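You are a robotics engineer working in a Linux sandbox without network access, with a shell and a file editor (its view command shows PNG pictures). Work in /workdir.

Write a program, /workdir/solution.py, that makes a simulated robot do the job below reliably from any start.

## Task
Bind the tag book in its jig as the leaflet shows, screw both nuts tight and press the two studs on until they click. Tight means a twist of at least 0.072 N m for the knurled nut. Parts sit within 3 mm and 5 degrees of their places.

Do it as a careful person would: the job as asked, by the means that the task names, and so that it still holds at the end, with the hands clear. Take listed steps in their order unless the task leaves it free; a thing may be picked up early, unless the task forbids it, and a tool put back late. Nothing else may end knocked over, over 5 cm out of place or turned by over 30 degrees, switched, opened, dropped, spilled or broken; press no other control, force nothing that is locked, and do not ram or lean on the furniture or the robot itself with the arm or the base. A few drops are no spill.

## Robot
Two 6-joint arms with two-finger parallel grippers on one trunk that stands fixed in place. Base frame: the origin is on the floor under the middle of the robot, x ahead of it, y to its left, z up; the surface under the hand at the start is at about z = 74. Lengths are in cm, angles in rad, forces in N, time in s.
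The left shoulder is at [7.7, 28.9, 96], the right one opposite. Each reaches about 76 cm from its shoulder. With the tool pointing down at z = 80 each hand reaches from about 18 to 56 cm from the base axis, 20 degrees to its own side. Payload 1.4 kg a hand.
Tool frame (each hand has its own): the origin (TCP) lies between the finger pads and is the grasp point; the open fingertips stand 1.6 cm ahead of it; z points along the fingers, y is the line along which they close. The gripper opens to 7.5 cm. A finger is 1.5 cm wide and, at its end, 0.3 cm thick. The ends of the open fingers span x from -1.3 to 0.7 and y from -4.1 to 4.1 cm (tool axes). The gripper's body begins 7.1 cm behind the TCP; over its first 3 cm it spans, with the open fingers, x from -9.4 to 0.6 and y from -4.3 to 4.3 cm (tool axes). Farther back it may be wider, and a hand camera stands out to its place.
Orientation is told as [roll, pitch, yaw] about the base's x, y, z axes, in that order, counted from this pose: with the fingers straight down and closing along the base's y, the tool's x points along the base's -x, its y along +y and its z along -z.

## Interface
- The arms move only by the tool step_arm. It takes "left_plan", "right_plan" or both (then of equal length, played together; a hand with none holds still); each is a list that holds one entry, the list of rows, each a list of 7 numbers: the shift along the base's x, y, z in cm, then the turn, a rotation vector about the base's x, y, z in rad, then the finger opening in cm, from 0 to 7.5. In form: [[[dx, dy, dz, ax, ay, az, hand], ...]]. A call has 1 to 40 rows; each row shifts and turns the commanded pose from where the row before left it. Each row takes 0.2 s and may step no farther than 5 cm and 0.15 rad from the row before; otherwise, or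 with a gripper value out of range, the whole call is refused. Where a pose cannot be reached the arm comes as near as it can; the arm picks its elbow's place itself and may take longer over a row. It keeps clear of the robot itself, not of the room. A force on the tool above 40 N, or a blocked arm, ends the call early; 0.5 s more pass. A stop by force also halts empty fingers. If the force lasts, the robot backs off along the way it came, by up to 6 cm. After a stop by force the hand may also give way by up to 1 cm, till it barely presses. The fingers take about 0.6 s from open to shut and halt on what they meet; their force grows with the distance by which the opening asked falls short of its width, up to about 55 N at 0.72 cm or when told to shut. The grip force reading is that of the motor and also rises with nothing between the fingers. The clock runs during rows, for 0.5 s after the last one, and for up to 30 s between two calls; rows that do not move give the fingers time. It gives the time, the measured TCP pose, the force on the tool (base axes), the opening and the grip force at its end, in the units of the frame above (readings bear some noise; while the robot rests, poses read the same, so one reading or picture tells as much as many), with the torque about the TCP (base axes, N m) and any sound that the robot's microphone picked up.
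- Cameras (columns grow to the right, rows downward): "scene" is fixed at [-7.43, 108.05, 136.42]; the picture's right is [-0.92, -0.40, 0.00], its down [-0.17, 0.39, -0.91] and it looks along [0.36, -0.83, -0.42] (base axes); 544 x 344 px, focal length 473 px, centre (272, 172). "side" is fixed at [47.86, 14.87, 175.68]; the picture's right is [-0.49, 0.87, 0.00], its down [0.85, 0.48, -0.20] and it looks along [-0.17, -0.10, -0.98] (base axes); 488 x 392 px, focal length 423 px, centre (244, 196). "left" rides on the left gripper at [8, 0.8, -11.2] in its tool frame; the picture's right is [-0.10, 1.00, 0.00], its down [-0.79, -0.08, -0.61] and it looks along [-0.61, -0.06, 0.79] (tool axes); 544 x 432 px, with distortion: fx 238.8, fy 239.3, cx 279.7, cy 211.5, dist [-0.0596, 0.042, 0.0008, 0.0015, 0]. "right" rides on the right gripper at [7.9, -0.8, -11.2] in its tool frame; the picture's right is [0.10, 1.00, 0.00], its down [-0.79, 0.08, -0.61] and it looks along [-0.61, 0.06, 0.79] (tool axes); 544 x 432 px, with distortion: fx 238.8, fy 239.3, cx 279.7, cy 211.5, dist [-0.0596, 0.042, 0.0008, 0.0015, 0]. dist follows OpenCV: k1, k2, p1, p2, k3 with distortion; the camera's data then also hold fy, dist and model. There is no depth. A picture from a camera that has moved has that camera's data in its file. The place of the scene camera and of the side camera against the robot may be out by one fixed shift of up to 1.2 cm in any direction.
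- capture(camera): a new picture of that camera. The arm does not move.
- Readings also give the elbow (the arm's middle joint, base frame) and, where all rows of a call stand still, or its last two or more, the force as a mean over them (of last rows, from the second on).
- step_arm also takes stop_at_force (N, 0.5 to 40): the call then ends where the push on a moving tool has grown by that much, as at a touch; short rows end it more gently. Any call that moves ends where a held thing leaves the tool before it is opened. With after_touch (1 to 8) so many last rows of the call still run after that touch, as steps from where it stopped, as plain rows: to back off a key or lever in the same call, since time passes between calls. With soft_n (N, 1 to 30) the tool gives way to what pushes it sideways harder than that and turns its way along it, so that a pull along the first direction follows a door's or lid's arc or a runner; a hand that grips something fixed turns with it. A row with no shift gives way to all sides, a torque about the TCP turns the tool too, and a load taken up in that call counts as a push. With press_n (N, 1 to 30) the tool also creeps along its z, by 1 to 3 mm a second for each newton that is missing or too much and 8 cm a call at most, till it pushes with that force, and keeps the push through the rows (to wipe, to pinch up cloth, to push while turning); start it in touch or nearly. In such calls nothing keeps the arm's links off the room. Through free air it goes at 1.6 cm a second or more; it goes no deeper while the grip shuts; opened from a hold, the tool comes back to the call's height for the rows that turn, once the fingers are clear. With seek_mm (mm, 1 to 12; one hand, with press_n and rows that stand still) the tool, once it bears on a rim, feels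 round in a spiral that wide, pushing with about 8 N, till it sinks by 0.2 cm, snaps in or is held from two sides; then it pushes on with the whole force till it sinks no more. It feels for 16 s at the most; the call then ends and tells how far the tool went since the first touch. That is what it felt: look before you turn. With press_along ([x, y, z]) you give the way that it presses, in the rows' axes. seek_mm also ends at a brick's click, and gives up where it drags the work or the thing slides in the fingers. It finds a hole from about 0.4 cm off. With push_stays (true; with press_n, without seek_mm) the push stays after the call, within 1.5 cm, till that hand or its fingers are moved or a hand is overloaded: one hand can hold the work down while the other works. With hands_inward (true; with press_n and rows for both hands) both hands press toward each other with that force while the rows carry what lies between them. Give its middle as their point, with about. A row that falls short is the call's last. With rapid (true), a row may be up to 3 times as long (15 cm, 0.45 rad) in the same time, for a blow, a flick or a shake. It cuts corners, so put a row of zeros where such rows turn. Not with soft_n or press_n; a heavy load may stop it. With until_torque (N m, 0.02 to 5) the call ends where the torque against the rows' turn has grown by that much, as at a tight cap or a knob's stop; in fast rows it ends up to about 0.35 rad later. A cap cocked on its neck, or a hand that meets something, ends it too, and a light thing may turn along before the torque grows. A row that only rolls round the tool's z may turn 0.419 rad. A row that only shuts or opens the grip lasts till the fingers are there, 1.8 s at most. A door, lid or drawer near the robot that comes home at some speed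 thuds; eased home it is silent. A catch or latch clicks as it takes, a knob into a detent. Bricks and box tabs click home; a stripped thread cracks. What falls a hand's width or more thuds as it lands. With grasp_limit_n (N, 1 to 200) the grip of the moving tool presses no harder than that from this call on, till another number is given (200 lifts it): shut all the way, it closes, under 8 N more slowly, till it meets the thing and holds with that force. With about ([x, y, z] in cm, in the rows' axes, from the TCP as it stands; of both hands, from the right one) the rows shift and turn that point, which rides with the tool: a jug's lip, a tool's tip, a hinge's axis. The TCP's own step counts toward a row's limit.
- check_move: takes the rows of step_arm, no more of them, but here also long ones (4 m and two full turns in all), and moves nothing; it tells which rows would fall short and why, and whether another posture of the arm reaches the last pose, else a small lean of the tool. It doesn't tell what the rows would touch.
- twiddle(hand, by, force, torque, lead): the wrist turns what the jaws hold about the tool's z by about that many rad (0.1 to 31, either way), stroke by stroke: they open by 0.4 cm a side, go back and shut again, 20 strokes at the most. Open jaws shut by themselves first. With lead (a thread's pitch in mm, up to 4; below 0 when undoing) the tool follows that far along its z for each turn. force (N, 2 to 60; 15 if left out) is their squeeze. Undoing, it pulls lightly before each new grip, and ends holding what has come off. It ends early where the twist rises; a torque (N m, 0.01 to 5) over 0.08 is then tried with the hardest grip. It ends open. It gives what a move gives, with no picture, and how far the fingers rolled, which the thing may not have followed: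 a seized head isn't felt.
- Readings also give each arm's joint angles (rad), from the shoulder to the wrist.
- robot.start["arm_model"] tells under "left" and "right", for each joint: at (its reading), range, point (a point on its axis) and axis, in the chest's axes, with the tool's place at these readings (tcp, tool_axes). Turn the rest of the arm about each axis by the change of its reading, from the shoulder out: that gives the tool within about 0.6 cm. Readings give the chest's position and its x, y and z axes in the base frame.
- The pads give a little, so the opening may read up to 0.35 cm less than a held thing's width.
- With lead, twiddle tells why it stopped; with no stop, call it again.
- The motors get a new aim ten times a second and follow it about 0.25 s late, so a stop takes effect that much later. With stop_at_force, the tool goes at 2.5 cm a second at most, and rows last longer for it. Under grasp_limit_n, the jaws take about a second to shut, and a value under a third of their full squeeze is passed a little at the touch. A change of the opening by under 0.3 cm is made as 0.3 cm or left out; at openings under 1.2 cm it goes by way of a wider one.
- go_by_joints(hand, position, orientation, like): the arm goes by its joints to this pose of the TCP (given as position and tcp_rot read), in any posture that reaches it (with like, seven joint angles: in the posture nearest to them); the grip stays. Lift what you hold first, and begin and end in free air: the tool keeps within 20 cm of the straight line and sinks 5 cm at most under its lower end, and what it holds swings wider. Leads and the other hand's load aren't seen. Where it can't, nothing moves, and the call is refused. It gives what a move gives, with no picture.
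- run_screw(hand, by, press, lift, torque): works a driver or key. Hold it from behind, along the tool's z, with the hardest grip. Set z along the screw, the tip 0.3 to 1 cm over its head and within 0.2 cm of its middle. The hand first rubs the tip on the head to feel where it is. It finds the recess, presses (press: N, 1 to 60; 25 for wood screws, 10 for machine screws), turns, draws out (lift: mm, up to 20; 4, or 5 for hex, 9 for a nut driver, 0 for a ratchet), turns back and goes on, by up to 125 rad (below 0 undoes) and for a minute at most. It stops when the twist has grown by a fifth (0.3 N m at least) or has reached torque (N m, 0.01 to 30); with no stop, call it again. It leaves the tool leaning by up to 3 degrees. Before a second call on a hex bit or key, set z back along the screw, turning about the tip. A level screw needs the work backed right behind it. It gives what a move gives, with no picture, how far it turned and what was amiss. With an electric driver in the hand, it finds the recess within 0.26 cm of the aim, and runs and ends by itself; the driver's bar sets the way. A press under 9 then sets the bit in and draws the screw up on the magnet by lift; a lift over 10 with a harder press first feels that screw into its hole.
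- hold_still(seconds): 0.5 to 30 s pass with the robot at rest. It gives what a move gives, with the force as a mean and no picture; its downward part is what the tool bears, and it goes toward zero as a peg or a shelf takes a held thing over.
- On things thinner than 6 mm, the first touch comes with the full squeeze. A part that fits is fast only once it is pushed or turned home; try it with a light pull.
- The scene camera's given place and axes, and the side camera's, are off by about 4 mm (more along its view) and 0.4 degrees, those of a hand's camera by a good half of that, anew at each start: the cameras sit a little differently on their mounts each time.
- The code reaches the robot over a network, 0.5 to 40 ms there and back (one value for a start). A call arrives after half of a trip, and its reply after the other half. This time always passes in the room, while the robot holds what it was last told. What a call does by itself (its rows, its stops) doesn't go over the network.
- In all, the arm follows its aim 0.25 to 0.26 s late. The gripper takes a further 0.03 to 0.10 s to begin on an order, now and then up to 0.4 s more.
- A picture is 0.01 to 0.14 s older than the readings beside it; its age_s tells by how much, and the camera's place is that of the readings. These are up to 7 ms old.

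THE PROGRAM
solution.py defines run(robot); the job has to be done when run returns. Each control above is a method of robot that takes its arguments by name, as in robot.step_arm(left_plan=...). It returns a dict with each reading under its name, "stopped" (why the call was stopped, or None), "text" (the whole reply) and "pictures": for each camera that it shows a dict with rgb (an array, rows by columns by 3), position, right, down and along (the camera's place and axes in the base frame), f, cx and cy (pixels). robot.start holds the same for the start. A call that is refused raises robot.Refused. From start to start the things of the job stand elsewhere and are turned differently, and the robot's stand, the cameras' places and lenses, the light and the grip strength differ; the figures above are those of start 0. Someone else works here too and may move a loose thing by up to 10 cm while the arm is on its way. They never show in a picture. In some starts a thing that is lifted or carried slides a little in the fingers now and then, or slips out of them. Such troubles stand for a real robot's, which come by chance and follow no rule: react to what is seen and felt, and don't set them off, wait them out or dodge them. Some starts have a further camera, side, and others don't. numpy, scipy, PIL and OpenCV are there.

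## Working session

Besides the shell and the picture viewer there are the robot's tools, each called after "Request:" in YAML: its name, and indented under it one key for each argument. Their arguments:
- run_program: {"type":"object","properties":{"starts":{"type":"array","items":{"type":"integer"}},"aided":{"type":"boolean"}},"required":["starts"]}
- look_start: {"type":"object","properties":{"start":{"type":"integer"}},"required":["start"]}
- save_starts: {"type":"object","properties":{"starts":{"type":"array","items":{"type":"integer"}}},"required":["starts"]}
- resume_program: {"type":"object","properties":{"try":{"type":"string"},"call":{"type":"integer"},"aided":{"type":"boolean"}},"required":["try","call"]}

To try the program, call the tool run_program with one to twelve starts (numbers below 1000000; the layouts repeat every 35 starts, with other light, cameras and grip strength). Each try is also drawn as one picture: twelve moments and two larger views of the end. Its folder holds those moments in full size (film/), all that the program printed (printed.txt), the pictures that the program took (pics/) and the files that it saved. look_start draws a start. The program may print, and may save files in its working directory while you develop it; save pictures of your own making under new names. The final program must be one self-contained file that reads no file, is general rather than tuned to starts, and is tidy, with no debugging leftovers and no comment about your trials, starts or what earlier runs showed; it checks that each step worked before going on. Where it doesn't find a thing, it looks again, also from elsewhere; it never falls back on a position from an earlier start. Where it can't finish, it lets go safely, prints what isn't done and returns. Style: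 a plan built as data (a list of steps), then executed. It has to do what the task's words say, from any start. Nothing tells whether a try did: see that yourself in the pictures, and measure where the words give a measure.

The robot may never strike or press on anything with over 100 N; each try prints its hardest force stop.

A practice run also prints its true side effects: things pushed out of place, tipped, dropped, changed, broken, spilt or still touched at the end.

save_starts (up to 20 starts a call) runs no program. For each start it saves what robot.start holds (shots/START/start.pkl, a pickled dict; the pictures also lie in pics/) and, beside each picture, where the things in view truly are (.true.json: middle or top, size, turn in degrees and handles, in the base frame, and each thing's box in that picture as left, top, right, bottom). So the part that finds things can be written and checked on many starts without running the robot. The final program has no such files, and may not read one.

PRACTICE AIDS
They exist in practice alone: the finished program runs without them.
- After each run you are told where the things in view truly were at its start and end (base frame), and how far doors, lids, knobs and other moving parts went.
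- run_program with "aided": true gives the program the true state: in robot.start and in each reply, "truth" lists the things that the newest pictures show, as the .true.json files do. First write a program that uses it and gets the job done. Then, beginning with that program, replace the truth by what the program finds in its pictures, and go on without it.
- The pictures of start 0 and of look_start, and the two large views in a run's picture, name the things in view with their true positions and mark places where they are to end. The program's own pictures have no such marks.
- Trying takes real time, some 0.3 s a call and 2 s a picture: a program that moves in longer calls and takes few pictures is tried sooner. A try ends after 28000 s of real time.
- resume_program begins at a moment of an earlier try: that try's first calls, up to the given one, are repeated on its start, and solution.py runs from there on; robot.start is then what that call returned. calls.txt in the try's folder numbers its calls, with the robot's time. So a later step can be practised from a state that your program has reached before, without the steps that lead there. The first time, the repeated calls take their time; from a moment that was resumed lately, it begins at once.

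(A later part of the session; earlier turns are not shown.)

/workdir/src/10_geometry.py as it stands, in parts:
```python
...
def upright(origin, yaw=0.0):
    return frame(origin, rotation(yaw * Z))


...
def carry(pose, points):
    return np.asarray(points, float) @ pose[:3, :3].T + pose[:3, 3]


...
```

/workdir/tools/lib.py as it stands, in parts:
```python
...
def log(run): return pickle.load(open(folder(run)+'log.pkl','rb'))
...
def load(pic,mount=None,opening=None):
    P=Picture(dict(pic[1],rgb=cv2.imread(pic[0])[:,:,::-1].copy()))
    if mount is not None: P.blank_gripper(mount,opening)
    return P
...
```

```bash
cd /workdir; cat src/30_picture.py; cat tools/lib.py tools/sm.py tools/ev.py tools/sn.py tools/d3.py; ls runs exp tools
```

```text
# ---------------------------------------------------------------- pictures

EDGE_NOISE = 0.6        # px; covers the errors that neighbouring samples share
WIDE, NARROW = (6, 5, 4, 3, 2.5, 2, 1.5, 1.5), (2.5, 2, 2, 1.5, 1.5)       # px searched for edges, round by round


def varied(pose, middle, twist):
    """A pose in the camera's frame, turned about its middle and moved along the line of sight to that."""
    moved = pose @ frame(middle) @ nudge(twist) @ frame(-middle)
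    sight, there = unit(carry(pose, middle)), carry(moved, middle)
    return shifted(moved, sight * (sight @ there) - there)


class Fit:
    """A shape's pose, with the share and the number of its edge points that the picture backs."""

    def __init__(self, pose, information=np.zeros((6, 6)), backed=0.0, count=0):
        self.pose, self.information, self.backed, self.count = pose, information, backed, count


class Picture:
    """One picture of a hand camera."""

    def __init__(self, data, camera=np.eye(4)):
        self.rgb, self.camera, self.table_tint = data["rgb"].astype(np.float32), camera, None
        self.height, self.width = self.rgb.shape[:2]
        self.focal = np.array([data["f"], data.get("fy", data["f"])])
        self.centre = np.array([data["cx"], data["cy"]]) - 0.5
        self.distortion = np.array(data.get("dist", np.zeros(5)), float)
        self.blind = np.zeros(self.rgb.shape[:2], np.uint8)
        smooth = cv2.GaussianBlur(self.rgb, (0, 0), 0.9)
        self.slopes = cv2.Sobel(smooth, -1, 1, 0) / 8, cv2.Sobel(smooth, -1, 0, 1) / 8

    def project(self, points):
        depth = np.maximum(points[..., 2], 0.5)
        x, y = points[..., 0] / depth, points[..., 1] / depth
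        k1, k2, p1, p2, k3 = self.distortion
        r = np.minimum(x * x + y * y, 3.0)
        gain = 1 + r * (k1 + r * (k2 + r * k3))
        return self.centre + self.focal * np.stack([x * gain + 2 * p1 * x * y + p2 * (r + 2 * x * x),
                                                    y * gain + p1 * (r + 2 * y * y) + 2 * p2 * x * y], -1)

    def sample(self, pixels):
        pixels = pixels.astype(np.float32)
        return cv2.remap(self.rgb, pixels[..., 0], pixels[..., 1], cv2.INTER_CUBIC, borderMode=cv2.BORDER_REPLICATE)

    def blank_gripper(self, mount, opening):
        """Mark the pixels that the hand's own fingers and body cover."""
        finger = np.vstack([FINGER[4:], FINGER[:4]])
        for points in [GRIPPER_BODY] + [finger_points(part, opening, side) for side in (-1, 1)
                                        for part in (finger[[0, 1, 2, 3, 4, 9, 10]],
                                                     np.vstack([FINGER[[1, 2, 8, 10]], FINGER_ROOT]))]:
            pixels = self.project(carry(inverse(mount), points))
            cv2.fillConvexPoly(self.blind, cv2.convexHull(np.round(pixels).astype(np.int32)), 1)
        self.blind = cv2.dilate(self.blind, cv2.getStructuringElement(cv2.MORPH_ELLIPSE, (7, 7)))

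    def shows(self, pixels, border=4):
        column, row = np.moveaxis(np.round(pixels).astype(int), -1, 0)
        inside = (column >= border) & (column < self.width - border) & (row >= border) & (row < self.height - border)
        return inside & (self.blind[row * inside, column * inside] == 0)

    def outline(self, shape, pose, others=()):
        """The shape's visible edge points, their pixels and the normals of the edges there."""
        edges = shape.edges(inverse(pose)[:3, 3], self.focal[0])
        points = carry(pose, edges[:, :3])
        pixels = self.project(points)
        seen = self.shows(pixels) & (points[:, 2] > 2)
        for other, its_pose in others:
            back = inverse(its_pose)
            seen &= ~other.hides(carry(back, points), back[:3, 3], 0.12)
        along = self.project(points + 0.01 * edges[:, 3:] @ pose[:3, :3].T) - pixels
        return edges[seen, :3], pixels[seen], unit(along[seen])[:, ::-1] * [1, -1]

    def align(self, shape, pose, others, reach):
        """Slide the outline over the picture; gives the pose at which it lies on the strongest edges."""
        points, pixels, normals = self.outline(shape, pose, others)
        if len(points) < 12:
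            return pose
        every = max(1, len(points) // 150)
        pixels, normals = pixels[::every], normals[::every]
        shifts = np.mgrid[-reach:reach + 1, -reach:reach + 1].reshape(2, -1).T
        column, row = np.moveaxis(np.round(pixels).astype(int) + shifts[:, None], -1, 0)
        column, row = np.clip(column, 0, self.width - 1), np.clip(row, 0, self.height - 1)
        across = self.slopes[0][row, column] * normals[:, :1] + self.slopes[1][row, column] * normals[:, 1:]
        strength = np.sqrt((across ** 2).sum(-1))
        scores = (strength / (strength + 6) * (1 - self.blind[row, column])).mean(1)
        scores *= 1 - 0.08 * (shifts ** 2).sum(1) / reach ** 2
        depth = carry(pose, points)[:, 2].mean()
        return shifted(pose, np.r_[shifts[scores.argmax()] * depth / self.focal, 0])

    def edge_offsets(self, pixels, normals, reach):
        """How far along each normal the nearest clear edge lies, and whether there is one."""
        steps = np.arange(-reach - 1, reach + 1.01, 0.5)
        track = pixels[:, None] + steps[:, None] * normals[:, None]
        aside = 0.7 * normals[:, None, ::-1] * [1, -1]
        profile = (self.sample(track) + self.sample(track + aside) + self.sample(track - aside)) / 3
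        slope = np.linalg.norm(profile[:, 2:] - profile[:, :-2], axis=2)
        before, here, after = slope[:, :-2], slope[:, 1:-1], slope[:, 2:]
        steps = steps[2:-2]
        worth = (here >= before) * (here >= after) * here / (here + 12) * np.exp(-0.5 * (steps / reach) ** 2)
        best = np.arange(len(pixels)), worth.argmax(1)
        fine = 0.25 * (before[best] - after[best]) / np.minimum(before[best] - 2 * here[best] + after[best], -1e-6)
        return steps[best[1]] + np.clip(fine, -0.5, 0.5), (worth[best] > 0) & (here[best] > 6)

    def refine(self, shape, pose, guess, spread, others, reaches):
        """Draw a pose, in the camera's frame, onto the picture's edges."""
        prior = np.diag(1 / np.square(spread))
        result = Fit(pose)
        for reach in reaches:
            points, pixels, normals = self.outline(shape, pose, others)
            if len(points) < 12:
                return Fit(pose)
            offsets, clear = self.edge_offsets(pixels, normals, reach)
            rates = np.stack([((self.project(carry(pose @ nudge(1e-4 * axis), points)) - pixels) * normals).sum(1)
                              for axis in np.eye(6)], 1) / 1e-4
            astray, step = twist_of(inverse(guess) @ pose), np.zeros(6)
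            for scale in (reach / 2, reach / 4, reach / 5):
                weights = clear / (1 + ((offsets - rates @ step) / scale) ** 2) ** 2 / EDGE_NOISE ** 2
                information = rates.T @ (weights[:, None] * rates)
                step = np.linalg.solve(information + prior, rates.T @ (weights * offsets) - prior @ astray)
            pose = pose @ nudge(step)
            good = clear & (np.abs(offsets - rates @ step) < 0.6)
            result = Fit(pose, information, good.mean(), int(good.sum()))
        return result

    def fit(self, shape, expected, spread, reach, others=(), tries=12):
        """Find a shape within reach pixels of its expected pose, from up to so many first guesses.
        spread: how far the pose may be out, along and about its own axes. others: (shape, pose) of what may hide it."""
        back = inverse(self.camera)
        guess, others = back @ expected, [(other, back @ pose) for other, pose in others]
        best, dice = Fit(guess), np.random.default_rng(1)
        for count in range(tries):
            if count == 0:
                start, reaches = self.align(shape, guess, others, reach), WIDE if reach > 8 else NARROW
            elif count == 1:
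                start, reaches = guess, NARROW
            elif count % 2:
                aside = np.r_[2.5 * unit(dice.normal(size=2)) * carry(best.pose, shape.middle)[2] / self.focal, 0]
                start, reaches = shifted(best.pose, aside), NARROW
            else:
                start = varied(best.pose if count % 4 else guess, shape.middle, dice.normal(size=6) * spread * 0.6)
                start, reaches = self.align(shape, start, others, min(reach, 5) if count % 4 else reach), WIDE[2:]
            fit = self.refine(shape, start, guess, spread, others, reaches)
            best = fit if fit.backed > best.backed + 0.02 else best
            if best.backed > 0.93:
                break
        best.pose = self.camera @ best.pose
        return best

    def tints_at(self, points):
        """The tints at a grid of points, and which of them the picture shows."""
        seen = carry(inverse(self.camera), points)
        pixels = self.project(seen)
        return tints(self.sample(pixels)), self.shows(pixels) & (seen[..., 2] > 3)

    def plan_view(self, area, height):
        """A level grid over an area (least and greatest x and y), with its tints and which of them show."""
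        x, y = np.mgrid[area[0]:area[1]:CELL, area[2]:area[3]:CELL]
        points = np.stack([x, y, 0 * x + height], -1)
        return (points, *self.tints_at(points))

    def common_tint(self, area):
        """The tint of the well-lit table."""
        _, found, shown = self.plan_view(area, TABLE)
        found = found[shown]
        return np.median(found[found[:, 2] > np.median(found[:, 2])], axis=0)

    def resembles(self, kind, pose, others=()):
        """Whether enough shows of the face of a thing at this pose, and it has the tint of its kind."""
        face = carry(pose, kind.face)
        found, shown = (row[0] for row in self.tints_at(face[None]))
        for other, its_pose in others:
            back = inverse(its_pose)
            shown &= ~other.hides(carry(back, face), carry(back, self.camera[:3, 3]), 0)
        if shown.mean() < 0.3:
            return False
        return (np.abs(np.median(found[shown], axis=0) - self.table_tint - kind.tint) < kind.leeway).all()

    def candidates(self, kind, area, level):
        """Poses at which a face of the kind's size and tint stands out from what is round it, the best first."""
        points, found, shown = self.plan_view(area, level + kind.height)
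        shown = shown.astype(np.float32)
        alike = (kind.likeness(found - self.table_tint) * shown).astype(np.float32)
        best, best_yaw = np.zeros(shown.shape), np.zeros(shown.shape)
        for yaw in [0] if kind.round else np.arange(0, np.pi, 0.8 / kind.radius):
            face, band = kind.stencil(yaw)
            face_sum, face_shown, band_sum, band_shown = (
                cv2.filter2D(image, -1, stencil / stencil.sum(), borderType=cv2.BORDER_CONSTANT)
                for stencil in (face, band) for image in (alike, shown))
            score = face_sum / np.maximum(face_shown, 0.7) - band_sum / np.maximum(band_shown, 0.3)
            best_yaw, best = np.where(score > best, yaw, best_yaw), np.maximum(score, best)
        for _ in range(5):
            cell = np.unravel_index(best.argmax(), best.shape)
            if best[cell] < 0.15:
                return
            yield upright(points[cell] - kind.height * Z, best_yaw[cell])
            best[np.linalg.norm(points - points[cell], axis=-1) < max(2.5, 0.7 * kind.radius)] = 0

    def fit_loose(self, kind, expected, reach, others=(), tries=12):
        """Fit a thing that lies somewhere near its expected pose; backed is 0 if it has the wrong tint."""
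        spread = [1.5, 1.5, 0.3, 0.003, 0.003, 0.003] if kind.round else [1.5, 1.5, 1, 0.05, 0.05, 0.12]
        fit = self.fit(kind.shape, expected, spread, reach, others, tries)
        fit.backed *= self.resembles(kind, fit.pose, others)
        return fit

    def search(self, kind, area, level, others=()):
        """The fits of all things of a kind that stand in an area at about this level, the best first."""
        fits = []
        for middle in self.candidates(kind, area, level):
            ends = (0,) if kind.round or kind is SPACER_BAR else (0, np.pi)
            poses = [middle @ upright((0, 0, 0), end) @ frame(-kind.middle) for end in ends]
            fits += [max((self.fit_loose(kind, pose, 9, others, 7) for pose in poses), key=lambda fit: fit.backed)
                     ] if self.resembles(kind, poses[0], others) else []
        return sorted((fit for fit in fits if fit.backed > kind.sure), key=lambda fit: -fit.backed)
import glob,pickle,json,sys
for f in sorted(glob.glob('/workdir/src/[0-8]*.py')): exec(compile(open(f).read(),f,'exec'))
np.set_printoptions(linewidth=200,suppress=True,precision=3)
def start(s): return pickle.load(open(f'/workdir/shots/{s}/start.pkl','rb'))
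def truth(s):
    T={}
    for f in glob.glob(f'/workdir/shots/{s}/pics/*.true.json'):
        for t in json.load(open(f))['things']: T[(t['name'],tuple(t['centre']))]=t
    return list(T.values())
def campose(p): return frame(p['position'],Rotation.from_matrix(np.array([p['right'],p['down'],p['along']]).T).as_matrix())
def toolpose(r,h): return frame(r[h+'_position'],Rotation.from_euler('xyz',r[h+'_tcp_rot']).as_matrix()@DOWN)
def overlay(pic,items,box=None,s=4):
    box=box or (0,0,pic.width,pic.height)
    im=pic.rgb.copy(); im[pic.blind>0]+=[25,0,0]
    im=cv2.resize(np.clip(im,0,255).astype(np.uint8)[box[1]:box[3],box[0]:box[2],::-1],None,fx=s,fy=s,interpolation=cv2.INTER_CUBIC)
    for k,it in enumerate(items):
        uv=it if isinstance(it,np.ndarray) else pic.outline(*it)[1]
        for u in uv: cv2.circle(im,tuple(np.round((u-box[:2]+0.5)*s-0.5).astype(int).tolist()),1,[(0,255,0),(255,0,255),(255,255,0),(0,0,255)][k%4],-1)
    return im
def grid(ims,cols,out):
    H=max(i.shape[0] for i in ims);W=max(i.shape[1] for i in ims)
    ims=[cv2.copyMakeBorder(i,0,H-i.shape[0],0,W-i.shape[1],0) for i in ims]
    while len(ims)%cols: ims.append(ims[0]*0)
    cv2.imwrite(out,np.vstack([np.hstack(ims[i:i+cols]) for i in range(0,len(ims),cols)]))
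class Fake:
    def __init__(s,st): s.start=st
def folder(run): return glob.glob('/workdir/runs/%s/'%(run.replace(':','_start') if ':' in run else run+'*'))[0]
def log(run): return pickle.load(open(folder(run)+'log.pkl','rb'))
def pictures(run,L=None):
    """call number -> Picture"""
    L=L or log(run); d=folder(run); out={}
    caps=[e for e in L if e['kind']=='call' and e['name']=='capture']
    fs=sorted(f for f in glob.glob(d+'pics/*.png') if not f.split('/')[-1].startswith('000'))
    fs.sort(key=lambda f:int(f.split('/')[-1].split('_')[0]))
    fs=fs[len(fs)-len(caps):]
    return {e['n']:(f,e['cams'][e['kw']['camera']]) for e,f in zip(caps,fs)}
def load(pic,mount=None,opening=None):
    P=Picture(dict(pic[1],rgb=cv2.imread(pic[0])[:,:,::-1].copy()))
    if mount is not None: P.blank_gripper(mount,opening)
    return P
def showfit(pics,e,s=4,half=90):
    P=load(pics[e['n']],e['mount'],e['opening']); it=(globals()[e['shape']],e['pose'],[(globals()[a],b) for a,b in e['others']])
    uv=P.outline(*it)[1]; c=((uv.min(0)+uv.max(0))/2).astype(int) if len(uv) else np.array([272,216]); c=np.clip(c,half,[P.width-half,P.height-half])
    im=overlay(P,[it],(c[0]-half,c[1]-half,c[0]+half,c[1]+half),s)[::-1,::-1].copy()
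    cv2.putText(im,'%d %s %.2f'%(e['n'],e['shape'],e['backed']),(3,16),0,0.55,(0,0,255),2); return im
import io
def state(run,index):
    L=log(run); blob=[e for e in L if e['kind']=='step' and e['index']==index][0]['state']
    class U(pickle.Unpickler):
        def persistent_load(s,i): return None if i=='robot' else globals()[i]
    def build(o):
        if isinstance(o,dict) and 'cls' in o:
            x=object.__new__(globals()[o['cls']]); x.__dict__.update({k:build(v) for k,v in o.items() if k!='cls'}); x.__dict__.setdefault('shift',np.zeros(3)); return x
        return type(o)(map(build,o)) if isinstance(o,(list,tuple)) else o
    return build(U(io.BytesIO(blob)).load())
from lib import *
# sm.py NNN [starts]: summary of a batch
for d in sorted(glob.glob('/workdir/runs/%s_start*'%sys.argv[1])):
    r=d.split('start')[-1]
    if len(sys.argv)>2 and r not in sys.argv[2:]: continue
    L=log(sys.argv[1]+':'+r); out=[]
    for e in L:
        k=e['kind']
        if k=='step': out.append('|%d@%d'%(e['index'],e['n']))
        elif k=='peck': out.append(('s' if e['most']>6 else '')+('' if e['ok'] else '!')+str(e['rubs']))
        elif k=='confirm': out.append('z%.1f/%.2f'%(e['astray'][2]*10,e['backed'][1]) if e['backed'][1] else 'none')
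        elif k=='trouble': out.append('T%d'%e['n'])
        elif k=='press': out.append('P%d%s'%(e['push'],e['heard']))
        elif k=='error': out.append('ERROR')
    c=[e for e in L if e['kind']=='call']
    print(r,' '.join(out),'| pics',sum(e['name']=='capture' for e in c),'wall %d cpu %d capwall %d'%(L[-1]['wall']-L[0]['wall'],L[-1]['cpu']-L[0]['cpu'],sum(b['wall']-a['wall'] for a,b in zip(L,L[1:]) if b.get('name')=='capture')),'t0',round(L[0]['wall']%1e4))
from lib import *
# ev.py run [from to] : events of a run
L=log(sys.argv[1]); a,b=(map(int,sys.argv[2:4]) if len(sys.argv)>3 else (0,1e9)); kinds=sys.argv[4].split(',') if len(sys.argv)>4 else None
np.set_printoptions(precision=1)
U=np.array([10,10,10,1e3,1e3,1e3])
for e in L:
    k=e['kind']
    if not a<=e['n']<=b or (kinds and k not in kinds): continue
    if k=='step': print('==',e['n'],e['text'])
    elif k=='fit' and ('search' not in e['by'] or (kinds and 'search' in kinds and e['backed']>.45)): print(' ',e['n'],e['by'][-1][:10],e.get('what',e['shape']),'%.2f/%d'%(e['backed'],e['count']),'%.2f'%e['alike'] if 'alike' in e else '',(e['camera']@e['pose'])[:3,3].round(2).tolist(),(twist_of(inverse(e['guess'])@e['pose'])*U).round().astype(int).tolist())
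    elif k=='peck': print(' ',e['n'],'PECK',e['what'],e['ok'],'calls',e['calls'],'rubs',e['rubs'],(e['miss']*U).round(1))
    elif k=='confirm': print(' ',e['n'],'CONFIRM',e['name'],(e['astray']*U).round(1),np.round(e['backed'],2).tolist())
    elif k=='adjust': print(' ',e['n'],'adjust',e['side'],'%.2f'%e['misfit'],(e['offsets']*1e3).round(),e['jig'][:3,3].round(2).tolist())
    elif k=='probe': print(' ',e['n'],'probe %.2f turns %.2f'%(e['twist'],e['turned']/6.283),(e['lag']*1e3).round(),[(t[1][2],t[2]) for t in e['truth'] or []])
    elif k=='call' and (e['r'].get('stopped') or e['r'].get('heard')): print(' ',e['n'],'STOP',e['r'].get('stopped'),e['r'].get('heard'))
    elif k in('press','error','trouble'): print(' ',e['n'],k,{a:str(b)[-200:] for a,b in e.items() if a not in('kind','n')})
from lib import *
# sn.py run scale half cols n:SHAPE[:k] ... fits by call number
L=log(sys.argv[1]); pics=pictures(sys.argv[1],L); ims=[]
for a in sys.argv[5:]:
    p=a.split(':'); F=[e for e in L if e['kind']=='fit' and e['n']==int(p[0]) and e['shape']==p[1]]
    e=F[int(p[2])] if len(p)>2 else max(F,key=lambda e:e['backed'])
    ims.append(showfit(pics,e,float(sys.argv[2]),int(sys.argv[3])))
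grid(ims,int(sys.argv[4]),'../v/a.png')
from lib import *
# d3.py run from to: true-frame place of the pads' middle, relative to the first, with lag
np.set_printoptions(precision=1)
run=sys.argv[1]; L=log(run); job=state(run,9); h=job.worker; a,b=int(sys.argv[2]),int(sys.argv[3])
n9=[e['n'] for e in L if e['kind']=='step' and e['index']==9][0]
cmd=h.forward(h.aim); aim=h.aim; g=inverse(pinch(KNURLED_NUT,0,-15)); post=carry(h.jig,[POST_X,0,CLOSED+SHEET])
for e in L:
    if e['kind']=='call' and e['name']=='step_arm' and e['n']>n9 and 'left_plan' in e['kw']:
        for row in e['kw']['left_plan'][0]: cmd=frame(cmd[:3,3]+row[:3],rotation(row[3:6])@cmd[:3,:3])
        h.read(e['r'])
        aim=h.joints.copy()
        for _ in range(30):
            P,J=h.forward(aim,True); aim=aim+np.clip(np.linalg.solve(J,difference(cmd,P)),-.3,.3)
        if e['r']['stopped']: aim=h.joints; cmd=h.forward(aim)
        if a<=e['n']<=b:
            N=h.pose@g
            print(e['n'],len(e['kw']['left_plan'][0]),'at',((N[:3,3]-post)*10).round(1),'lean',(N[:2,2]*1e3).round().astype(int).tolist(),'yaw %d'%np.degrees(yaw_of(N)),'lag',((aim-h.joints)*1e3).round().astype(int).tolist(),e['r']['left_opening'],e['r']['left_ft_force'])
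exp:
base.py
dev.py
e30.py
e31.py
e32.py
e33.py
p1.py
p2.py
x1.py
x10.py
x11.py
x12.py
x13.py
x2.py
x3.py
x4.py
x5.py
x6.py
x7.py
x8.py
x9.py

runs:
003_start2
004_start0
005_start0
006_start0
006_start10
006_start11
007_start0
008_start0
009_start0
010_start0
011_start0
012_start0
013_start0
014_start0
015_start0
016_start0
017_start0
018_start0
019_start0
020_start0
021_start0
022_start0
022_start3
023_start0
023_start16
023_start18
023_start19
023_start2
023_start3
023_start32
023_start6
024_start19
024_start2
024_start35
024_start36
024_start38
024_start44
024_start46
024_start51
024_start53
024_start6
024_start60
024_start67
025_start35
026_start2
026_start35
027_start35
028_start35

tools:
a1.py
a2.py
a3.py
a4.py
b1.py
b2.py
b3.py
b4.py
bundle.py
c1.py
col.py
col2.py
d1.py
d2.py
d3.py
d4.py
d5.py
d6.py
d7.py
d8.py
e1.pkl
e1.py
e2.py
ed.py
ev.py
f1.py
f2.py
f3.pkl
f3.py
g0.py
g1.pkl
g1.py
g2.pkl
g2.py
j1.py
k1.py
k2.py
k3.py
k4.py
kin.py
lib.py
ls.py
m1.py
m2.pkl
m2.py
m3.py
mock.py
mont.py
p1.py
r2.py
r3.py
r4.py
r5.py
reach.py
s1.py
sf.py
short.py
sm.py
sn.py
tr.py
tv.py
```

```bash
cd /workdir/tools; python3 sm.py 024; python3 sm.py 028; cat d5.py; cat mock.py; cat ../exp/e33.py; ls ../runs/024_start67 ../runs/024_start67/film
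```

```text
19 |0@0 |1@26 0 s0 z-0.1/0.71 |2@79 0 s0 z2.6/0.86 |3@109 0 s2 z-0.4/0.74 |4@161 0 s2 z3.0/0.79 |5@208 0 s4 z-0.4/0.72 |6@237 0 s0 z2.1/0.78 |7@265 0 s0 z0.6/0.69 |8@293 0 s1 z1.7/0.79 |9@371 !0 !0 !0 !0 !0 !0 !0 !0 !0 !0 !0 !0 !0 T542 none !0 !0 !0 !0 !0 !0 !0 !0 !0 !0 !0 !0 !0 T667 none !0 !0 !0 0 T857 z-0.4/0.92 T946 z-0.6/0.94 T1056 |10@1056 | pics 153 wall 3931 cpu 52 capwall 178 t0 9391
2 |0@0 |1@26 T46 z5.0/0.46 0 s!12 !3 !3 !3 !3 T164 z0.3/0.30 1 z-1.9/0.57 T212 z-1.2/0.47 T243 T264 |2@264 | pics 50 wall 675 cpu 31 capwall 62 t0 9392
35 |0@0 |1@26 0 s0 z0.9/0.80 |2@56 0 s1 z1.5/0.93 |3@82 0 s0 z0.3/0.83 |4@108 2 s0 z1.3/0.97 |5@160 0 s1 z0.9/0.77 |6@211 0 s0 z1.0/0.82 |7@241 0 s0 z0.8/0.77 |8@314 0 s!12 1 s!12 3 s3 z0.9/0.94 |9@417 0 T514 z2.5/0.95 z1.0/0.89 |10@590 0 T715 none T796 z6.1/0.22 T839 z10.6/0.34 T882 T883 |11@883 | pics 157 wall 3791 cpu 54 capwall 177 t0 9424
36 |0@0 |1@25 !3 !3 2 s0 z0.9/0.83 |2@92 0 z1.5/0.90 |3@117 !3 !3 2 s1 z0.3/0.85 |4@194 0 z1.4/0.89 |5@241 0 s0 z0.6/0.74 |6@299 0 s0 z1.1/0.84 |7@334 2 z0.4/0.81 |8@379 0 s0 z0.2/0.92 |9@448 0 z0.5/0.92 |10@740 0 T840 z3.6/0.90 T962 z1.4/0.94 T1050 z9.4/0.29 T1102 z10.6/0.25 T1154 |11@1154 | pics 188 wall 4935 cpu 51 capwall 210 t0 9424
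38 |0@0 |1@25 0 s2 z-0.1/0.90 |2@78 !3 !3 !3 !3 0 s0 z1.3/0.93 |3@178 1 s!12 !3 0 s0 z-2.6/0.45 T282 z4.8/0.49 !3 !3 !3 !3 !3 !3 2 s2 z9.6/0.72 T394 z10.1/0.78 z8.7/0.79 T416 z10.9/0.79 z9.4/0.80 T439 z10.8/0.70 z8.5/0.77 T463 |4@463 | pics 70 wall 1376 cpu 31 capwall 85 t0 9361
44 |0@0 |1@25 T56 T72 T73 T74 T75 |2@75 | pics 19 wall 215 cpu 22 capwall 24 t0 9362
46 |0@0 |1@26 0 s0 z1.3/0.68 |2@71 0 s1 z1.7/0.85 |3@105 0 s3 z0.1/0.74 |4@134 0 s0 z1.9/0.91 |5@200 0 s2 z0.9/0.72 |6@230 0 s2 z1.3/0.85 |7@258 1 s0 z0.4/0.70 |8@312 0 s8 z1.5/0.87 |9@368 0 T454 none T503 T520 none T547 none T581 |10@581 | pics 95 wall 2011 cpu 41 capwall 113 t0 9362
51 |0@0 |1@26 0 s1 z1.3/0.81 |2@58 2 s0 z1.4/0.93 |3@95 0 s3 z1.0/0.83 |4@124 0 s5 z1.2/0.91 |5@183 1 s0 z0.6/0.76 |6@245 0 s2 z1.1/0.82 |7@280 1 s3 z0.9/0.73 |8@334 0 s!12 2 s6 z1.6/0.93 |9@417 !0 !0 !0 !0 !0 !0 !0 !0 0 T738 z1.2/0.95 T778 none T810 none T855 none T911 |10@911 | pics 131 wall 3563 cpu 44 capwall 148 t0 9392
53 |0@0 |1@26 0 s0 z1.0/0.82 |2@97 0 s0 z1.7/0.92 |3@131 !3 0 s0 z0.2/0.87 |4@199 0 s1 z1.4/0.95 |5@273 1 s0 z-0.1/0.85 |6@307 !3 !3 0 s0 z1.1/0.94 |7@367 0 s!12 0 s0 z-0.0/0.79 |8@447 !3 !3 !3 !3 2 s2 z1.3/0.91 |9@558 !0 !0 !0 !0 0 T664 none T743 none T788 none T839 none T888 |10@888 | pics 133 wall 2638 cpu 44 capwall 171 t0 9393
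6 |0@0 |1@25 1 s0 z0.3/0.74 |2@52 0 s0 z2.4/0.85 |3@77 1 s3 z-0.3/0.67 |4@145 T210 none 0 s5 z3.1/0.83 |5@264 3 s4 z-1.2/0.62 |6@316 0 s0 z2.5/0.74 |7@344 1 s1 z-0.2/0.56 T380 z-0.0/0.62 z0.3/0.62 |8@390 !3 0 s3 z2.3/0.81 |9@465 0 T631 z3.2/0.65 T668 z2.5/0.68 T726 z-0.5/0.77 T766 z1.5/0.75 T852 |10@852 | pics 135 wall 3470 cpu 57 capwall 160 t0 9424
60 |0@0 |1@25 1 s0 z1.3/0.85 |2@92 0 s0 z1.9/0.88 |3@125 0 s2 z0.5/0.81 |4@161 0 s8 z2.1/0.95 |5@222 2 s4 z0.2/0.68 |6@261 0 s0 z1.8/0.89 |7@287 0 s0 z0.3/0.72 |8@340 0 s9 z1.2/0.89 |9@405 0 T563 z4.9/0.41 T593 z-0.2/0.30 T625 z4.9/0.44 T657 z-1.1/0.44 T689 |10@689 | pics 106 wall 2662 cpu 38 capwall 130 t0 9423
67 |0@0 |1@26 0 s0 z-0.3/0.78 |2@74 0 s0 z2.6/0.85 |3@102 0 s0 z0.1/0.82 |4@160 0 s0 z2.8/0.90 |5@213 0 s0 z-0.7/0.69 |6@240 !3 0 s0 z2.1/0.79 |7@285 !3 1 s0 z0.3/0.80 |8@335 0 s!12 0 s2 z1.8/0.86 |9@421 0 z-0.2/0.84 |10@609 !0 !0 0 T755 z-0.5/0.92 T826 z0.1/0.91 z-0.1/0.89 |11@1017 0 P20snap z-1.6/0.70 |12@1052 !0 !0 !0 !0 !0 !0 !0 !0 !0 !0 !0 !0 !0 T1213 none !0 0 P16snap z-0.0/0.71 |13@1278 | pics 186 wall 5299 cpu 56 capwall 202 t0 9363
35  | pics 0 wall 165 cpu 0 capwall 0 t0 6009
from lib import *
from d4 import chain
np.set_printoptions(precision=1)
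def data(run,side):
    L=log(run); j=state(run,1); h=j.worker if side=='left' else j.helper; h.shift=np.zeros(3)
    cmd=toolpose(L[0]['r'],side); out=[]; lastq=np.array(L[0]['r'][side+'_joint angles'])[MOVING]; stops=0
    end=([e['n'] for e in L if e['kind']=='step' and e['index']==9]+[1e9])[0]
    for e in L:
        if e['kind']=='call' and e['name']=='step_arm' and side+'_plan' in e['kw']:
            if e['n']>end: break
            rows=np.array(e['kw'][side+'_plan'][0]); hist=[cmd]
            for row in rows: cmd=frame(cmd[:3,3]+row[:3].round(2),rotation(row[3:6])@cmd[:3,:3]); hist.append(cmd)
            q=np.array(e['r'][side+'_joint angles'])[MOVING]; M=toolpose(e['r'],side)
            if e['r']['stopped']: break
            if len(rows)>=6 and len(rows)<40 and M[2,3]>82.5 and q[2]>0.7 and not rows[-1,:6].any():
                J=h.forward(q,True)[1]; lag=np.linalg.solve(J,difference(cmd,M))
                J=h.forward(q+lag/2,True)[1]; Ji=np.linalg.inv(J); lag=Ji@difference(cmd,M)
                k=len(hist)//2; v=Ji@difference(hist[-1],hist[-5]); v2=Ji@difference(hist[-1],hist[k])
                way=np.sign(v)*(np.sign(v)==np.sign(v2))*(np.sign(v)==np.sign(q-lastq))*(np.abs(q-lastq)>0.03)
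                A,P,T=chain(h,q)
                pts=[((P[1]+P[2])/2,2,1.2),((P[2]+P[3])/2,3,1.0),(P[4],4,.7),(carry(T,[0,0,-9]),6,.7)]
                G=np.array([sum(m*A[j]@np.cross((p-P[j])/100,-Z*9.81)*(j<k) for p,k,m in pts) for j in range(6)])
                out.append(np.r_[lag,way,G,np.abs(q-lastq),np.abs(v),difference(M,h.forward(q)),e['r']['clock']])
            lastq=q
    return np.array(out)
runs=[d.split('/')[-1].replace('_start',':') for d in sorted(glob.glob('/workdir/runs/%s_start*'%sys.argv[1]))]
for side in ('left','right'):
    Ds=[D for D in (data(r,side) for r in runs) if len(D)>4]
    D=np.vstack(Ds); print(side,len(D),'fk resid',D[:,30:36].std(0)*[10,10,10,1e3,1e3,1e3],D[:,30:36].mean(0)*[10,10,10,1e3,1e3,1e3])
    for j in range(6):
        R=[];y=[]
        for k,D in enumerate(Ds):
            D=D[(D[:,6+j]!=0)&(np.abs(D[:,j])<0.06)]; w=D[:,6+j]; g=np.abs(D[:,12+j]); 
            R.append(np.c_[w[:,None]*np.eye(len(Ds))[k],w*(g-np.abs(np.vstack(Ds)[:,12+j]).mean()),np.ones(len(D)),w*(np.log(D[:,24+j])+4)]); y.append(D[:,j])
        R=np.vstack(R);y=np.concatenate(y)
        x=least_squares(lambda x:np.r_[(R@x-y)/0.003,x*30],np.zeros(R.shape[1]),loss='soft_l1').x; r=R@x-y
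        per=[np.median(-r[R[:,k]!=0]) for k in range(len(Ds)) if (R[:,k]!=0).any()]
        print(j,len(y),'f',(x[:-3]*1e3).round().astype(int).tolist(),'load,c,v',x[-3:]*1e3,'g %.1f+-%.1f'%(np.abs(np.vstack(Ds)[:,12+j]).mean(),np.abs(np.vstack(Ds)[:,12+j]).std()),'res %.1f %.1f'%(1480*np.median(np.abs(r)),1e3*r.std()),'c per run %.1f'%(np.std(per)*1e3))
from lib import *
import time
# ideal robot and ideal pictures: catches code errors and reach gaps. mock.py first_step runs...
def note(k,**d):
    if k=='trouble': print('   trouble',d)
def peek(h): return None
import lib; lib.note,lib.peek=note,peek
class Mock:
    class Refused(Exception): pass
    def __init__(s,job): s.job,s.n,s.rows,s.start=job,0,0,{}; s.cmd={h.side:h.forward(h.aim) for h in (job.worker,job.helper)}; s.q={h.side:h.aim for h in (job.worker,job.helper)}; s.o={'left':7.5,'right':7.5}
    def step_arm(s,**kw):
        s.n+=1; r={'stopped':None,'heard':'snap'}
        for h in (s.job.worker,s.job.helper):
            rows=kw.get(h.side+'_plan',[[]])[0]; assert len(rows)<=40; s.rows+=len(rows)
            for w in rows:
                assert np.isfinite(w).all() and 0<=w[6]<=7.5 and np.linalg.norm(w[:3])<=5 and np.linalg.norm(w[3:6])<=.15
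                s.cmd[h.side]=frame(s.cmd[h.side][:3,3]+w[:3],rotation(w[3:6])@s.cmd[h.side][:3,:3]); s.o[h.side]=max(w[6],h.load.width-.1 if h.load else 0)
            if rows:
                a=h.aim-h.lead[:,0]; s.q[h.side]=np.clip(s.q[h.side],a-h.lead[:,1]*.9,a+h.lead[:,1]*.9)
                if np.linalg.norm(difference(s.cmd[h.side],h.forward(h.aim)))>.01: print('drift',h.side)
                if (h.aim<h.limits[0]).any() or (h.aim>h.limits[1]).any(): print('limit',h.side,h.aim)
            p=h.forward(s.q[h.side]); q=np.zeros(7); q[MOVING]=s.q[h.side]
            r.update({h.side+'_position':p[:3,3],h.side+'_tcp_rot':Rotation.from_matrix(p[:3,:3]@DOWN).as_euler('xyz'),h.side+'_joint angles':q,h.side+'_opening':s.o[h.side],h.side+'_ft_torque':[0,0,0]})
        return r
class Pic:
    def __init__(s,h): s.camera=h.pose@h.mount; h.robot.n+=1
    def fit(s,shape,e,*a,**k): return Fit(e,backed=.95)
    def fit_loose(s,kind,e,*a,**k): return Fit(e,backed=.95)
    def search(s,*a,**k): return []
    def resembles(s,*a): return True
Hand.look=lambda h: Pic(h)
Hand.touch_down=lambda h,e: e
if __name__=='__main__':
  for r in sys.argv[2:]:
    j=state(r,1); m=Mock(j); j.worker.robot=j.helper.robot=m; out=[]; t0=time.process_time()
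    new=Job.__new__(Job)
    L=log(r); T={(t['name'],tuple(t['centre'])):t for e in L if e['kind'] in('start','call') and e['n']<27 for t in e['r'].get('truth',[])}
    j.loose=[s for s in j.loose if s.backed>.76 and not s.kind.round]; jt=[t for t in T.values() if t['name']=='back cover'][0]['centre']
    for t in T.values():
        for K in (KNURLED_NUT,ROSE_STUD,JEWEL_STUD):
            if K.name.split()[0] in t['name'].split(): j.loose.append(Sighting(K,frame([t['centre'][0]-jt[0],t['centre'][1]-jt[1]-5.3,TRAY-PLATE]),.9))
    for h in (j.worker,j.helper): h.rubbing=.8; h.strain=0
    for k,(text,action,*args) in enumerate(PLAN):
        if k==0: continue
        if k<int(sys.argv[1]): j.bound.append((args[0],frame((BACK+sum(o.height for o,_ in j.bound))*Z))); continue
        n=m.n; ok=j.attempt(text,action,args); out.append('%d%s'%(m.n-n,'' if ok else '!'))
        if not ok: break
    print(r,out,'rows',m.rows,'cpu %d'%(time.process_time()-t0))
def main(robot):
    h=Hand(robot,'left'); rng=np.random.default_rng(1); D=[]
    h.learn=lambda *a:None
    E=np.eye(6)
    for p,(pos,yaw,tilt) in enumerate((([44,6,86],-1.57,-.35),([52,6,86],-1.57,-.35))):
        T=frame(pos,attitude(yaw,tilt)); h.travel(T); h.relax(); h.send([],still=3); home=h.joints.copy()
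        for k in range(72):
            v=k%4; st=np.zeros(6); st[3:]=np.sign(home-h.joints+rng.normal(0,.012,6))[3:]*rng.uniform(.004,.012,3)
            b=h.joints.copy(); aim=b+st+np.sign(st)*FRICTION; half=b+np.sign(st)*FRICTION*.8; d=E[1]*[0,.005,.012,.012][v]
            if v==0: h.send([half,aim],still=2)
            elif v<3: h.send([half+d,aim-d,aim+d,aim],still=0)
            else: h.send([half+d,aim-d,aim+d,aim-d,aim+d,aim],still=0)
            D.append((p,v,st,h.joints-b,h.aim-h.joints))
    note('data',D=D); np.set_printoptions(precision=1)
    for p in range(2):
        for v in range(4):
            S=[d for d in D if d[0]==p and d[1]==v]; L=np.array([d[4]*np.where(d[2],np.sign(d[2]),1) for d in S])*1e3; M=np.array([d[3]-d[2] for d in S])*1e3
            print(p,v,'lag',L.mean(0)[3:],L.std(0)[3:],'others moved',M.std(0)[:3])
../runs/024_start67:
calls.txt
film
film.png
log.pkl
pics
printed.txt
solution.py

../runs/024_start67/film:
00_0s.png
01_63s.png
02_144s.png
03_228s.png
04_350s.png
05_672s.png
06_830s.png
07_1149s.png
08_1417s.png
09_1756s.png
10_2411s.png
11_2640s.png
```

View /workdir/start0/pics/000_left.png

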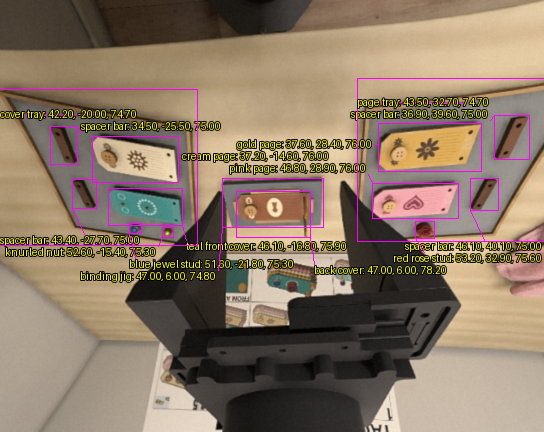

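```bash
cd /workdir/tools; cat > n1.py <<'E'
from lib import *
np.set_printoptions(precision=1)
# per line_up of a round part: estimated vs true offset of the part from the post, mm, and peck result
for run in sys.argv[1:]:
    L=log(run); step=0; caps={e['n']:e for e in L if e['kind']=='call' and e['name']=='capture'}; out=[]
    for e in L:
        if e['kind']=='step': step=e['index']
        if step<9: continue
        if e['kind']=='fit' and e['shape']=='COVER' and e['by'][-1]=='line_up':
            C=e['camera']@e['pose']; N=e['camera']@e['others'][-1][1]; nm={9:'knurled nut',10:'knurled nut',11:'red rose stud',12:'blue jewel stud'}[step]
            loc={9:[1.9,0,.9],10:[-1.9,0,.9],11:[0,-5,.9],12:[0,-9.2,.9]}[step]
            T=caps[e['n']]['r']['truth']; n=[t for t in T if t['name']==nm]; c=[t for t in T if t['name']=='teal front cover']; b=[t for t in T if t['name']=='back cover']
            if not(n and c): continue
            n=max(n,key=lambda t:t['centre'][2]); c=c[0]
            y=np.radians((c['yaw']+45)%90-45); post=carry(upright(c['centre'],y),np.array(loc)+[0,5.3,0])
            last=(e['n'],(N[:3,3]-carry(C,loc))*10,(np.array(n['centre'])-post)*10,c['centre'],c['yaw'],b and (b[0]['centre'],b[0]['yaw']),e['backed'])
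        if e['kind']=='peck' and e['most']==0: out.append(1); len(out)%3==1 or e['ok'] or None; (len(out)%4==1 or e['ok']) and print(run,step,last[0],'est',last[1],'true',last[2],'err',(last[1]-last[2])[:2],last[3:6],'%.2f'%last[6],e['ok'],(e['miss'][:3]*10))
E
python3 n1.py 024:19 024:51 024:53 024:67 024:35 024:36 024:46 024:6 024:60 | cut -c1-230; python3 - <<'E'
import pickle
L=pickle.load(open('/workdir/runs/024_start19/log.pkl','rb'))
c=[e for e in L if e['kind']=='call' and e['name']=='capture' and e['n']>400][0]
for t in c['r']['truth'][:4]: print(t)
E
```

```text
024:19 9 440 est [-0.5 -3.9  6. ] true [-1.1 -3.3  8. ] err [ 0.6 -0.5] ([52.2, 11.0, 80.3], -89.0, ([52.0, 11.0, 78.2], -90.0)) 0.71 False [0.2 0.4 0. ]
024:19 9 471 est [1.2 1.7 4.2] true [-0.1  2.7  7. ] err [ 1.3 -0.9] ([52.2, 11.0, 80.3], -89.0, ([52.0, 11.0, 78.2], -90.0)) 0.72 False [-0.4  0.1 -0.5]
024:19 9 502 est [ 1.4  1.5 10.8] true [-1.1  0.7 16. ] err [2.5 0.9] ([52.2, 11.0, 80.3], -89.0, ([52.0, 11.0, 78.2], -90.0)) 0.72 False [-1.2  0.5 -0.5]
024:19 9 537 est [ 5.6 -2.5  8.6] true [-2.1 -4.3 17. ] err [7.7 1.8] ([52.2, 11.0, 80.3], -89.0, ([52.0, 11.0, 78.2], -90.0)) 0.70 False [-1.3  0.3 -1.9]
024:19 9 592 est [-1.1 -0.6  6.2] true [-2.1 -0.3  9. ] err [ 1.  -0.3] ([52.2, 11.0, 80.3], -89.0, ([52.0, 11.0, 78.2], -90.0)) 0.72 False [-1.   0.2 -1. ]
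024:19 9 628 est [-1.2  1.1  6.1] true [-4.1  0.7 11. ] err [2.9 0.4] ([52.2, 11.0, 80.3], -89.0, ([52.0, 11.0, 78.2], -90.0)) 0.71 False [-0.5 -0.2 -2.2]
024:19 9 647 est [ 1.7 -2.6  9. ] true [ 0.9 -2.3 12. ] err [ 0.8 -0.2] ([52.2, 11.0, 80.3], -89.0, ([52.0, 11.0, 78.2], -90.0)) 0.72 False [-0.6  0.   0.4]
024:19 9 716 est [-0.4 -1.5  4.8] true [-1.1 -1.3  8. ] err [ 0.7 -0.2] ([52.2, 11.0, 80.3], -89.0, ([52.0, 11.0, 78.2], -90.0)) 0.71 False [-0.1  0.  -0.6]
024:19 9 723 est [ 0.2 -1.7  4.3] true [-0.1 -1.3  8. ] err [ 0.3 -0.3] ([52.2, 11.0, 80.3], -89.0, ([52.0, 11.0, 78.2], -90.0)) 0.71 True [ 1.  -0.7 -4.4]
024:51 9 449 est [ 3.2 -3.3  9.1] true [ 3. -3. 12.] err [ 0.2 -0.3] ([46.9, -9.1, 80.3], -90.0, ([47.0, -9.0, 78.2], -90.0)) 0.88 False [ 0.1 -0.1 -1.5]
024:51 9 480 est [0.5 1.9 5.1] true [2. 1. 6.] err [-1.5  0.9] ([47.0, -9.1, 80.3], -90.0, ([47.0, -9.0, 78.2], -90.0)) 0.88 False [ 0.1 -0.1  0.5]
024:51 9 512 est [-0.2  1.9  3.9] true [1. 1. 6.] err [-1.2  0.9] ([47.0, -9.1, 80.3], -90.0, ([47.0, -9.0, 78.2], -90.0)) 0.88 True [-0.6  0.7 -2.7]
024:53 9 588 est [1.7 0.9 3.1] true [-1.1  1.7  7. ] err [ 2.7 -0.8] ([52.1, -9.0, 80.3], -89.0, ([52.0, -9.0, 78.2], -90.0)) 0.91 False [-0.3  0.1 -1.3]
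024:53 9 622 est [1.5 0.6 4.9] true [2.9 0.7 8. ] err [-1.4 -0.1] ([52.1, -9.0, 80.3], -89.0, ([52.0, -9.0, 78.2], -90.0)) 0.91 True [-0.2  0.3 -4.7]
024:67 9 462 est [ 1.1 -2.7  9.7] true [ 1. -3. 13.] err [0.1 0.3] ([42.0, -4.1, 80.3], -90.0, ([42.0, -4.0, 78.2], -90.0)) 0.73 True [-0.7  0.4 -2.6]
024:67 10 647 est [ 0.5 -1.3  8.2] true [ 0.1 -1.6 11. ] err [0.3 0.3] ([42.0, -4.0, 80.3], -92.0, ([42.0, -4.0, 78.2], -91.0)) 0.85 True [-0.7  0.4 -4.5]
024:67 11 1037 est [0.2 1.9 5.7] true [ 1.8  1.  11. ] err [-1.5  0.8] ([41.7, -3.9, 80.3], -94.0, ([41.8, -3.9, 78.2], -94.0)) 0.85 True [-0.8  0.4 -3.4]
024:67 12 1129 est [ 1.4 -2.8  1.3] true [ 0.7 -2.1  5. ] err [ 0.7 -0.7] ([41.7, -3.9, 80.3], -94.0, ([41.8, -3.9, 78.2], -94.0)) 0.77 False [-1.6  1.3 -2.5]
024:67 12 1158 est [-2.   2.7  4.9] true [-1.3  1.9  6. ] err [-0.7  0.8] ([41.7, -3.9, 80.3], -94.0, ([41.8, -3.9, 78.2], -94.0)) 0.80 False [-1.5  1.   0.6]
024:67 12 1200 est [ 1.5 -3.4  1.3] true [ 1.7 -4.1  3. ] err [-0.3  0.7] ([41.7, -3.9, 80.3], -94.0, ([41.8, -3.9, 78.2], -94.0)) 0.79 False [ 0.8 -1.3 -0.4]
024:67 12 1264 est [ 1.  -0.4  7.6] true [ 1.7 -1.1  9. ] err [-0.7  0.7] ([41.7, -3.9, 80.3], -94.0, ([41.8, -3.9, 78.2], -93.0)) 0.82 True [-0.4  0.2 -3.1]
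024:35 9 438 est [0.1 0.7 6.8] true [ 0.  0. 10.] err [0.1 0.7] ([47.0, 6.0, 80.3], -90.0, ([47.0, 6.0, 78.2], -90.0)) 0.77 True [ 0.   0.5 -4.3]
024:35 10 633 est [-2.7  0.3  4.9] true [-1.9  0.4  8. ] err [-0.8 -0.1] ([46.9, 6.0, 80.3], -92.0, ([47.0, 6.0, 78.2], -91.0)) 0.89 True [-0.8 -0.2 -3.8]
024:36 9 480 est [ 2.  -2.3  6.6] true [ 0.9 -2.3 10. ] err [1. 0.] ([52.0, -4.0, 80.3], -89.0, ([52.0, -4.0, 78.2], -90.0)) 0.87 True [ 1.7  0.  -4.8]
024:36 10 799 est [ 4.3 -0.9 10.4] true [ 2.1 -1.3 15. ] err [2.3 0.4] ([51.9, -4.0, 80.3], -91.0, ([52.0, -4.0, 78.2], -90.0)) 0.89 True [ 0.7 -0.4 -3.2]
024:46 9 390 est [ 1.2 -1.5  7.7] true [ 1. -2. 11.] err [0.2 0.5] ([42.1, 0.9, 80.3], -90.0, ([42.0, 1.0, 78.2], -90.0)) 0.78 True [-0.7  0.4 -3. ]
024:6 9 511 est [ 1.6 -1.4  7.7] true [ 1. -1. 10.] err [ 0.6 -0.4] ([52.1, 5.9, 80.3], -90.0, ([52.0, 6.0, 78.2], -90.0)) 0.72 True [-0.  -0.2 -3.1]
024:60 9 447 est [-2.2 -2.1  7.1] true [-4. -3. 12.] err [1.8 0.9] ([52.1, 6.0, 80.3], -90.0, ([52.0, 6.0, 78.2], -90.0)) 0.75 True [ 1.1 -0.4 -4.7]
{'name': 'spacer bar', 'centre': [52.1, 16.3, 78.3], 'size': [1.4, 5.6, 0.8], 'yaw': -90.0, 'tilt': 0, 'foot_top_z': [77.9, 78.8]}
{'name': 'pink page', 'centre': [52.1, 11.1, 77.1], 'size': [12.4, 5.6, 1.1], 'yaw': -90.0, 'tilt': 0, 'foot_top_z': [76.6, 77.7]}
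{'name': 'spacer bar', 'centre': [52.0, 16.3, 77.3], 'size': [1.4, 5.6, 0.8], 'yaw': -90.0, 'tilt': 0, 'foot_top_z': [76.9, 77.7]}
{'name': 'cream page', 'centre': [52.1, 11.0, 78.2], 'size': [12.4, 5.6, 1.1], 'yaw': -90.0, 'tilt': 0, 'foot_top_z': [77.7, 78.8]}
```

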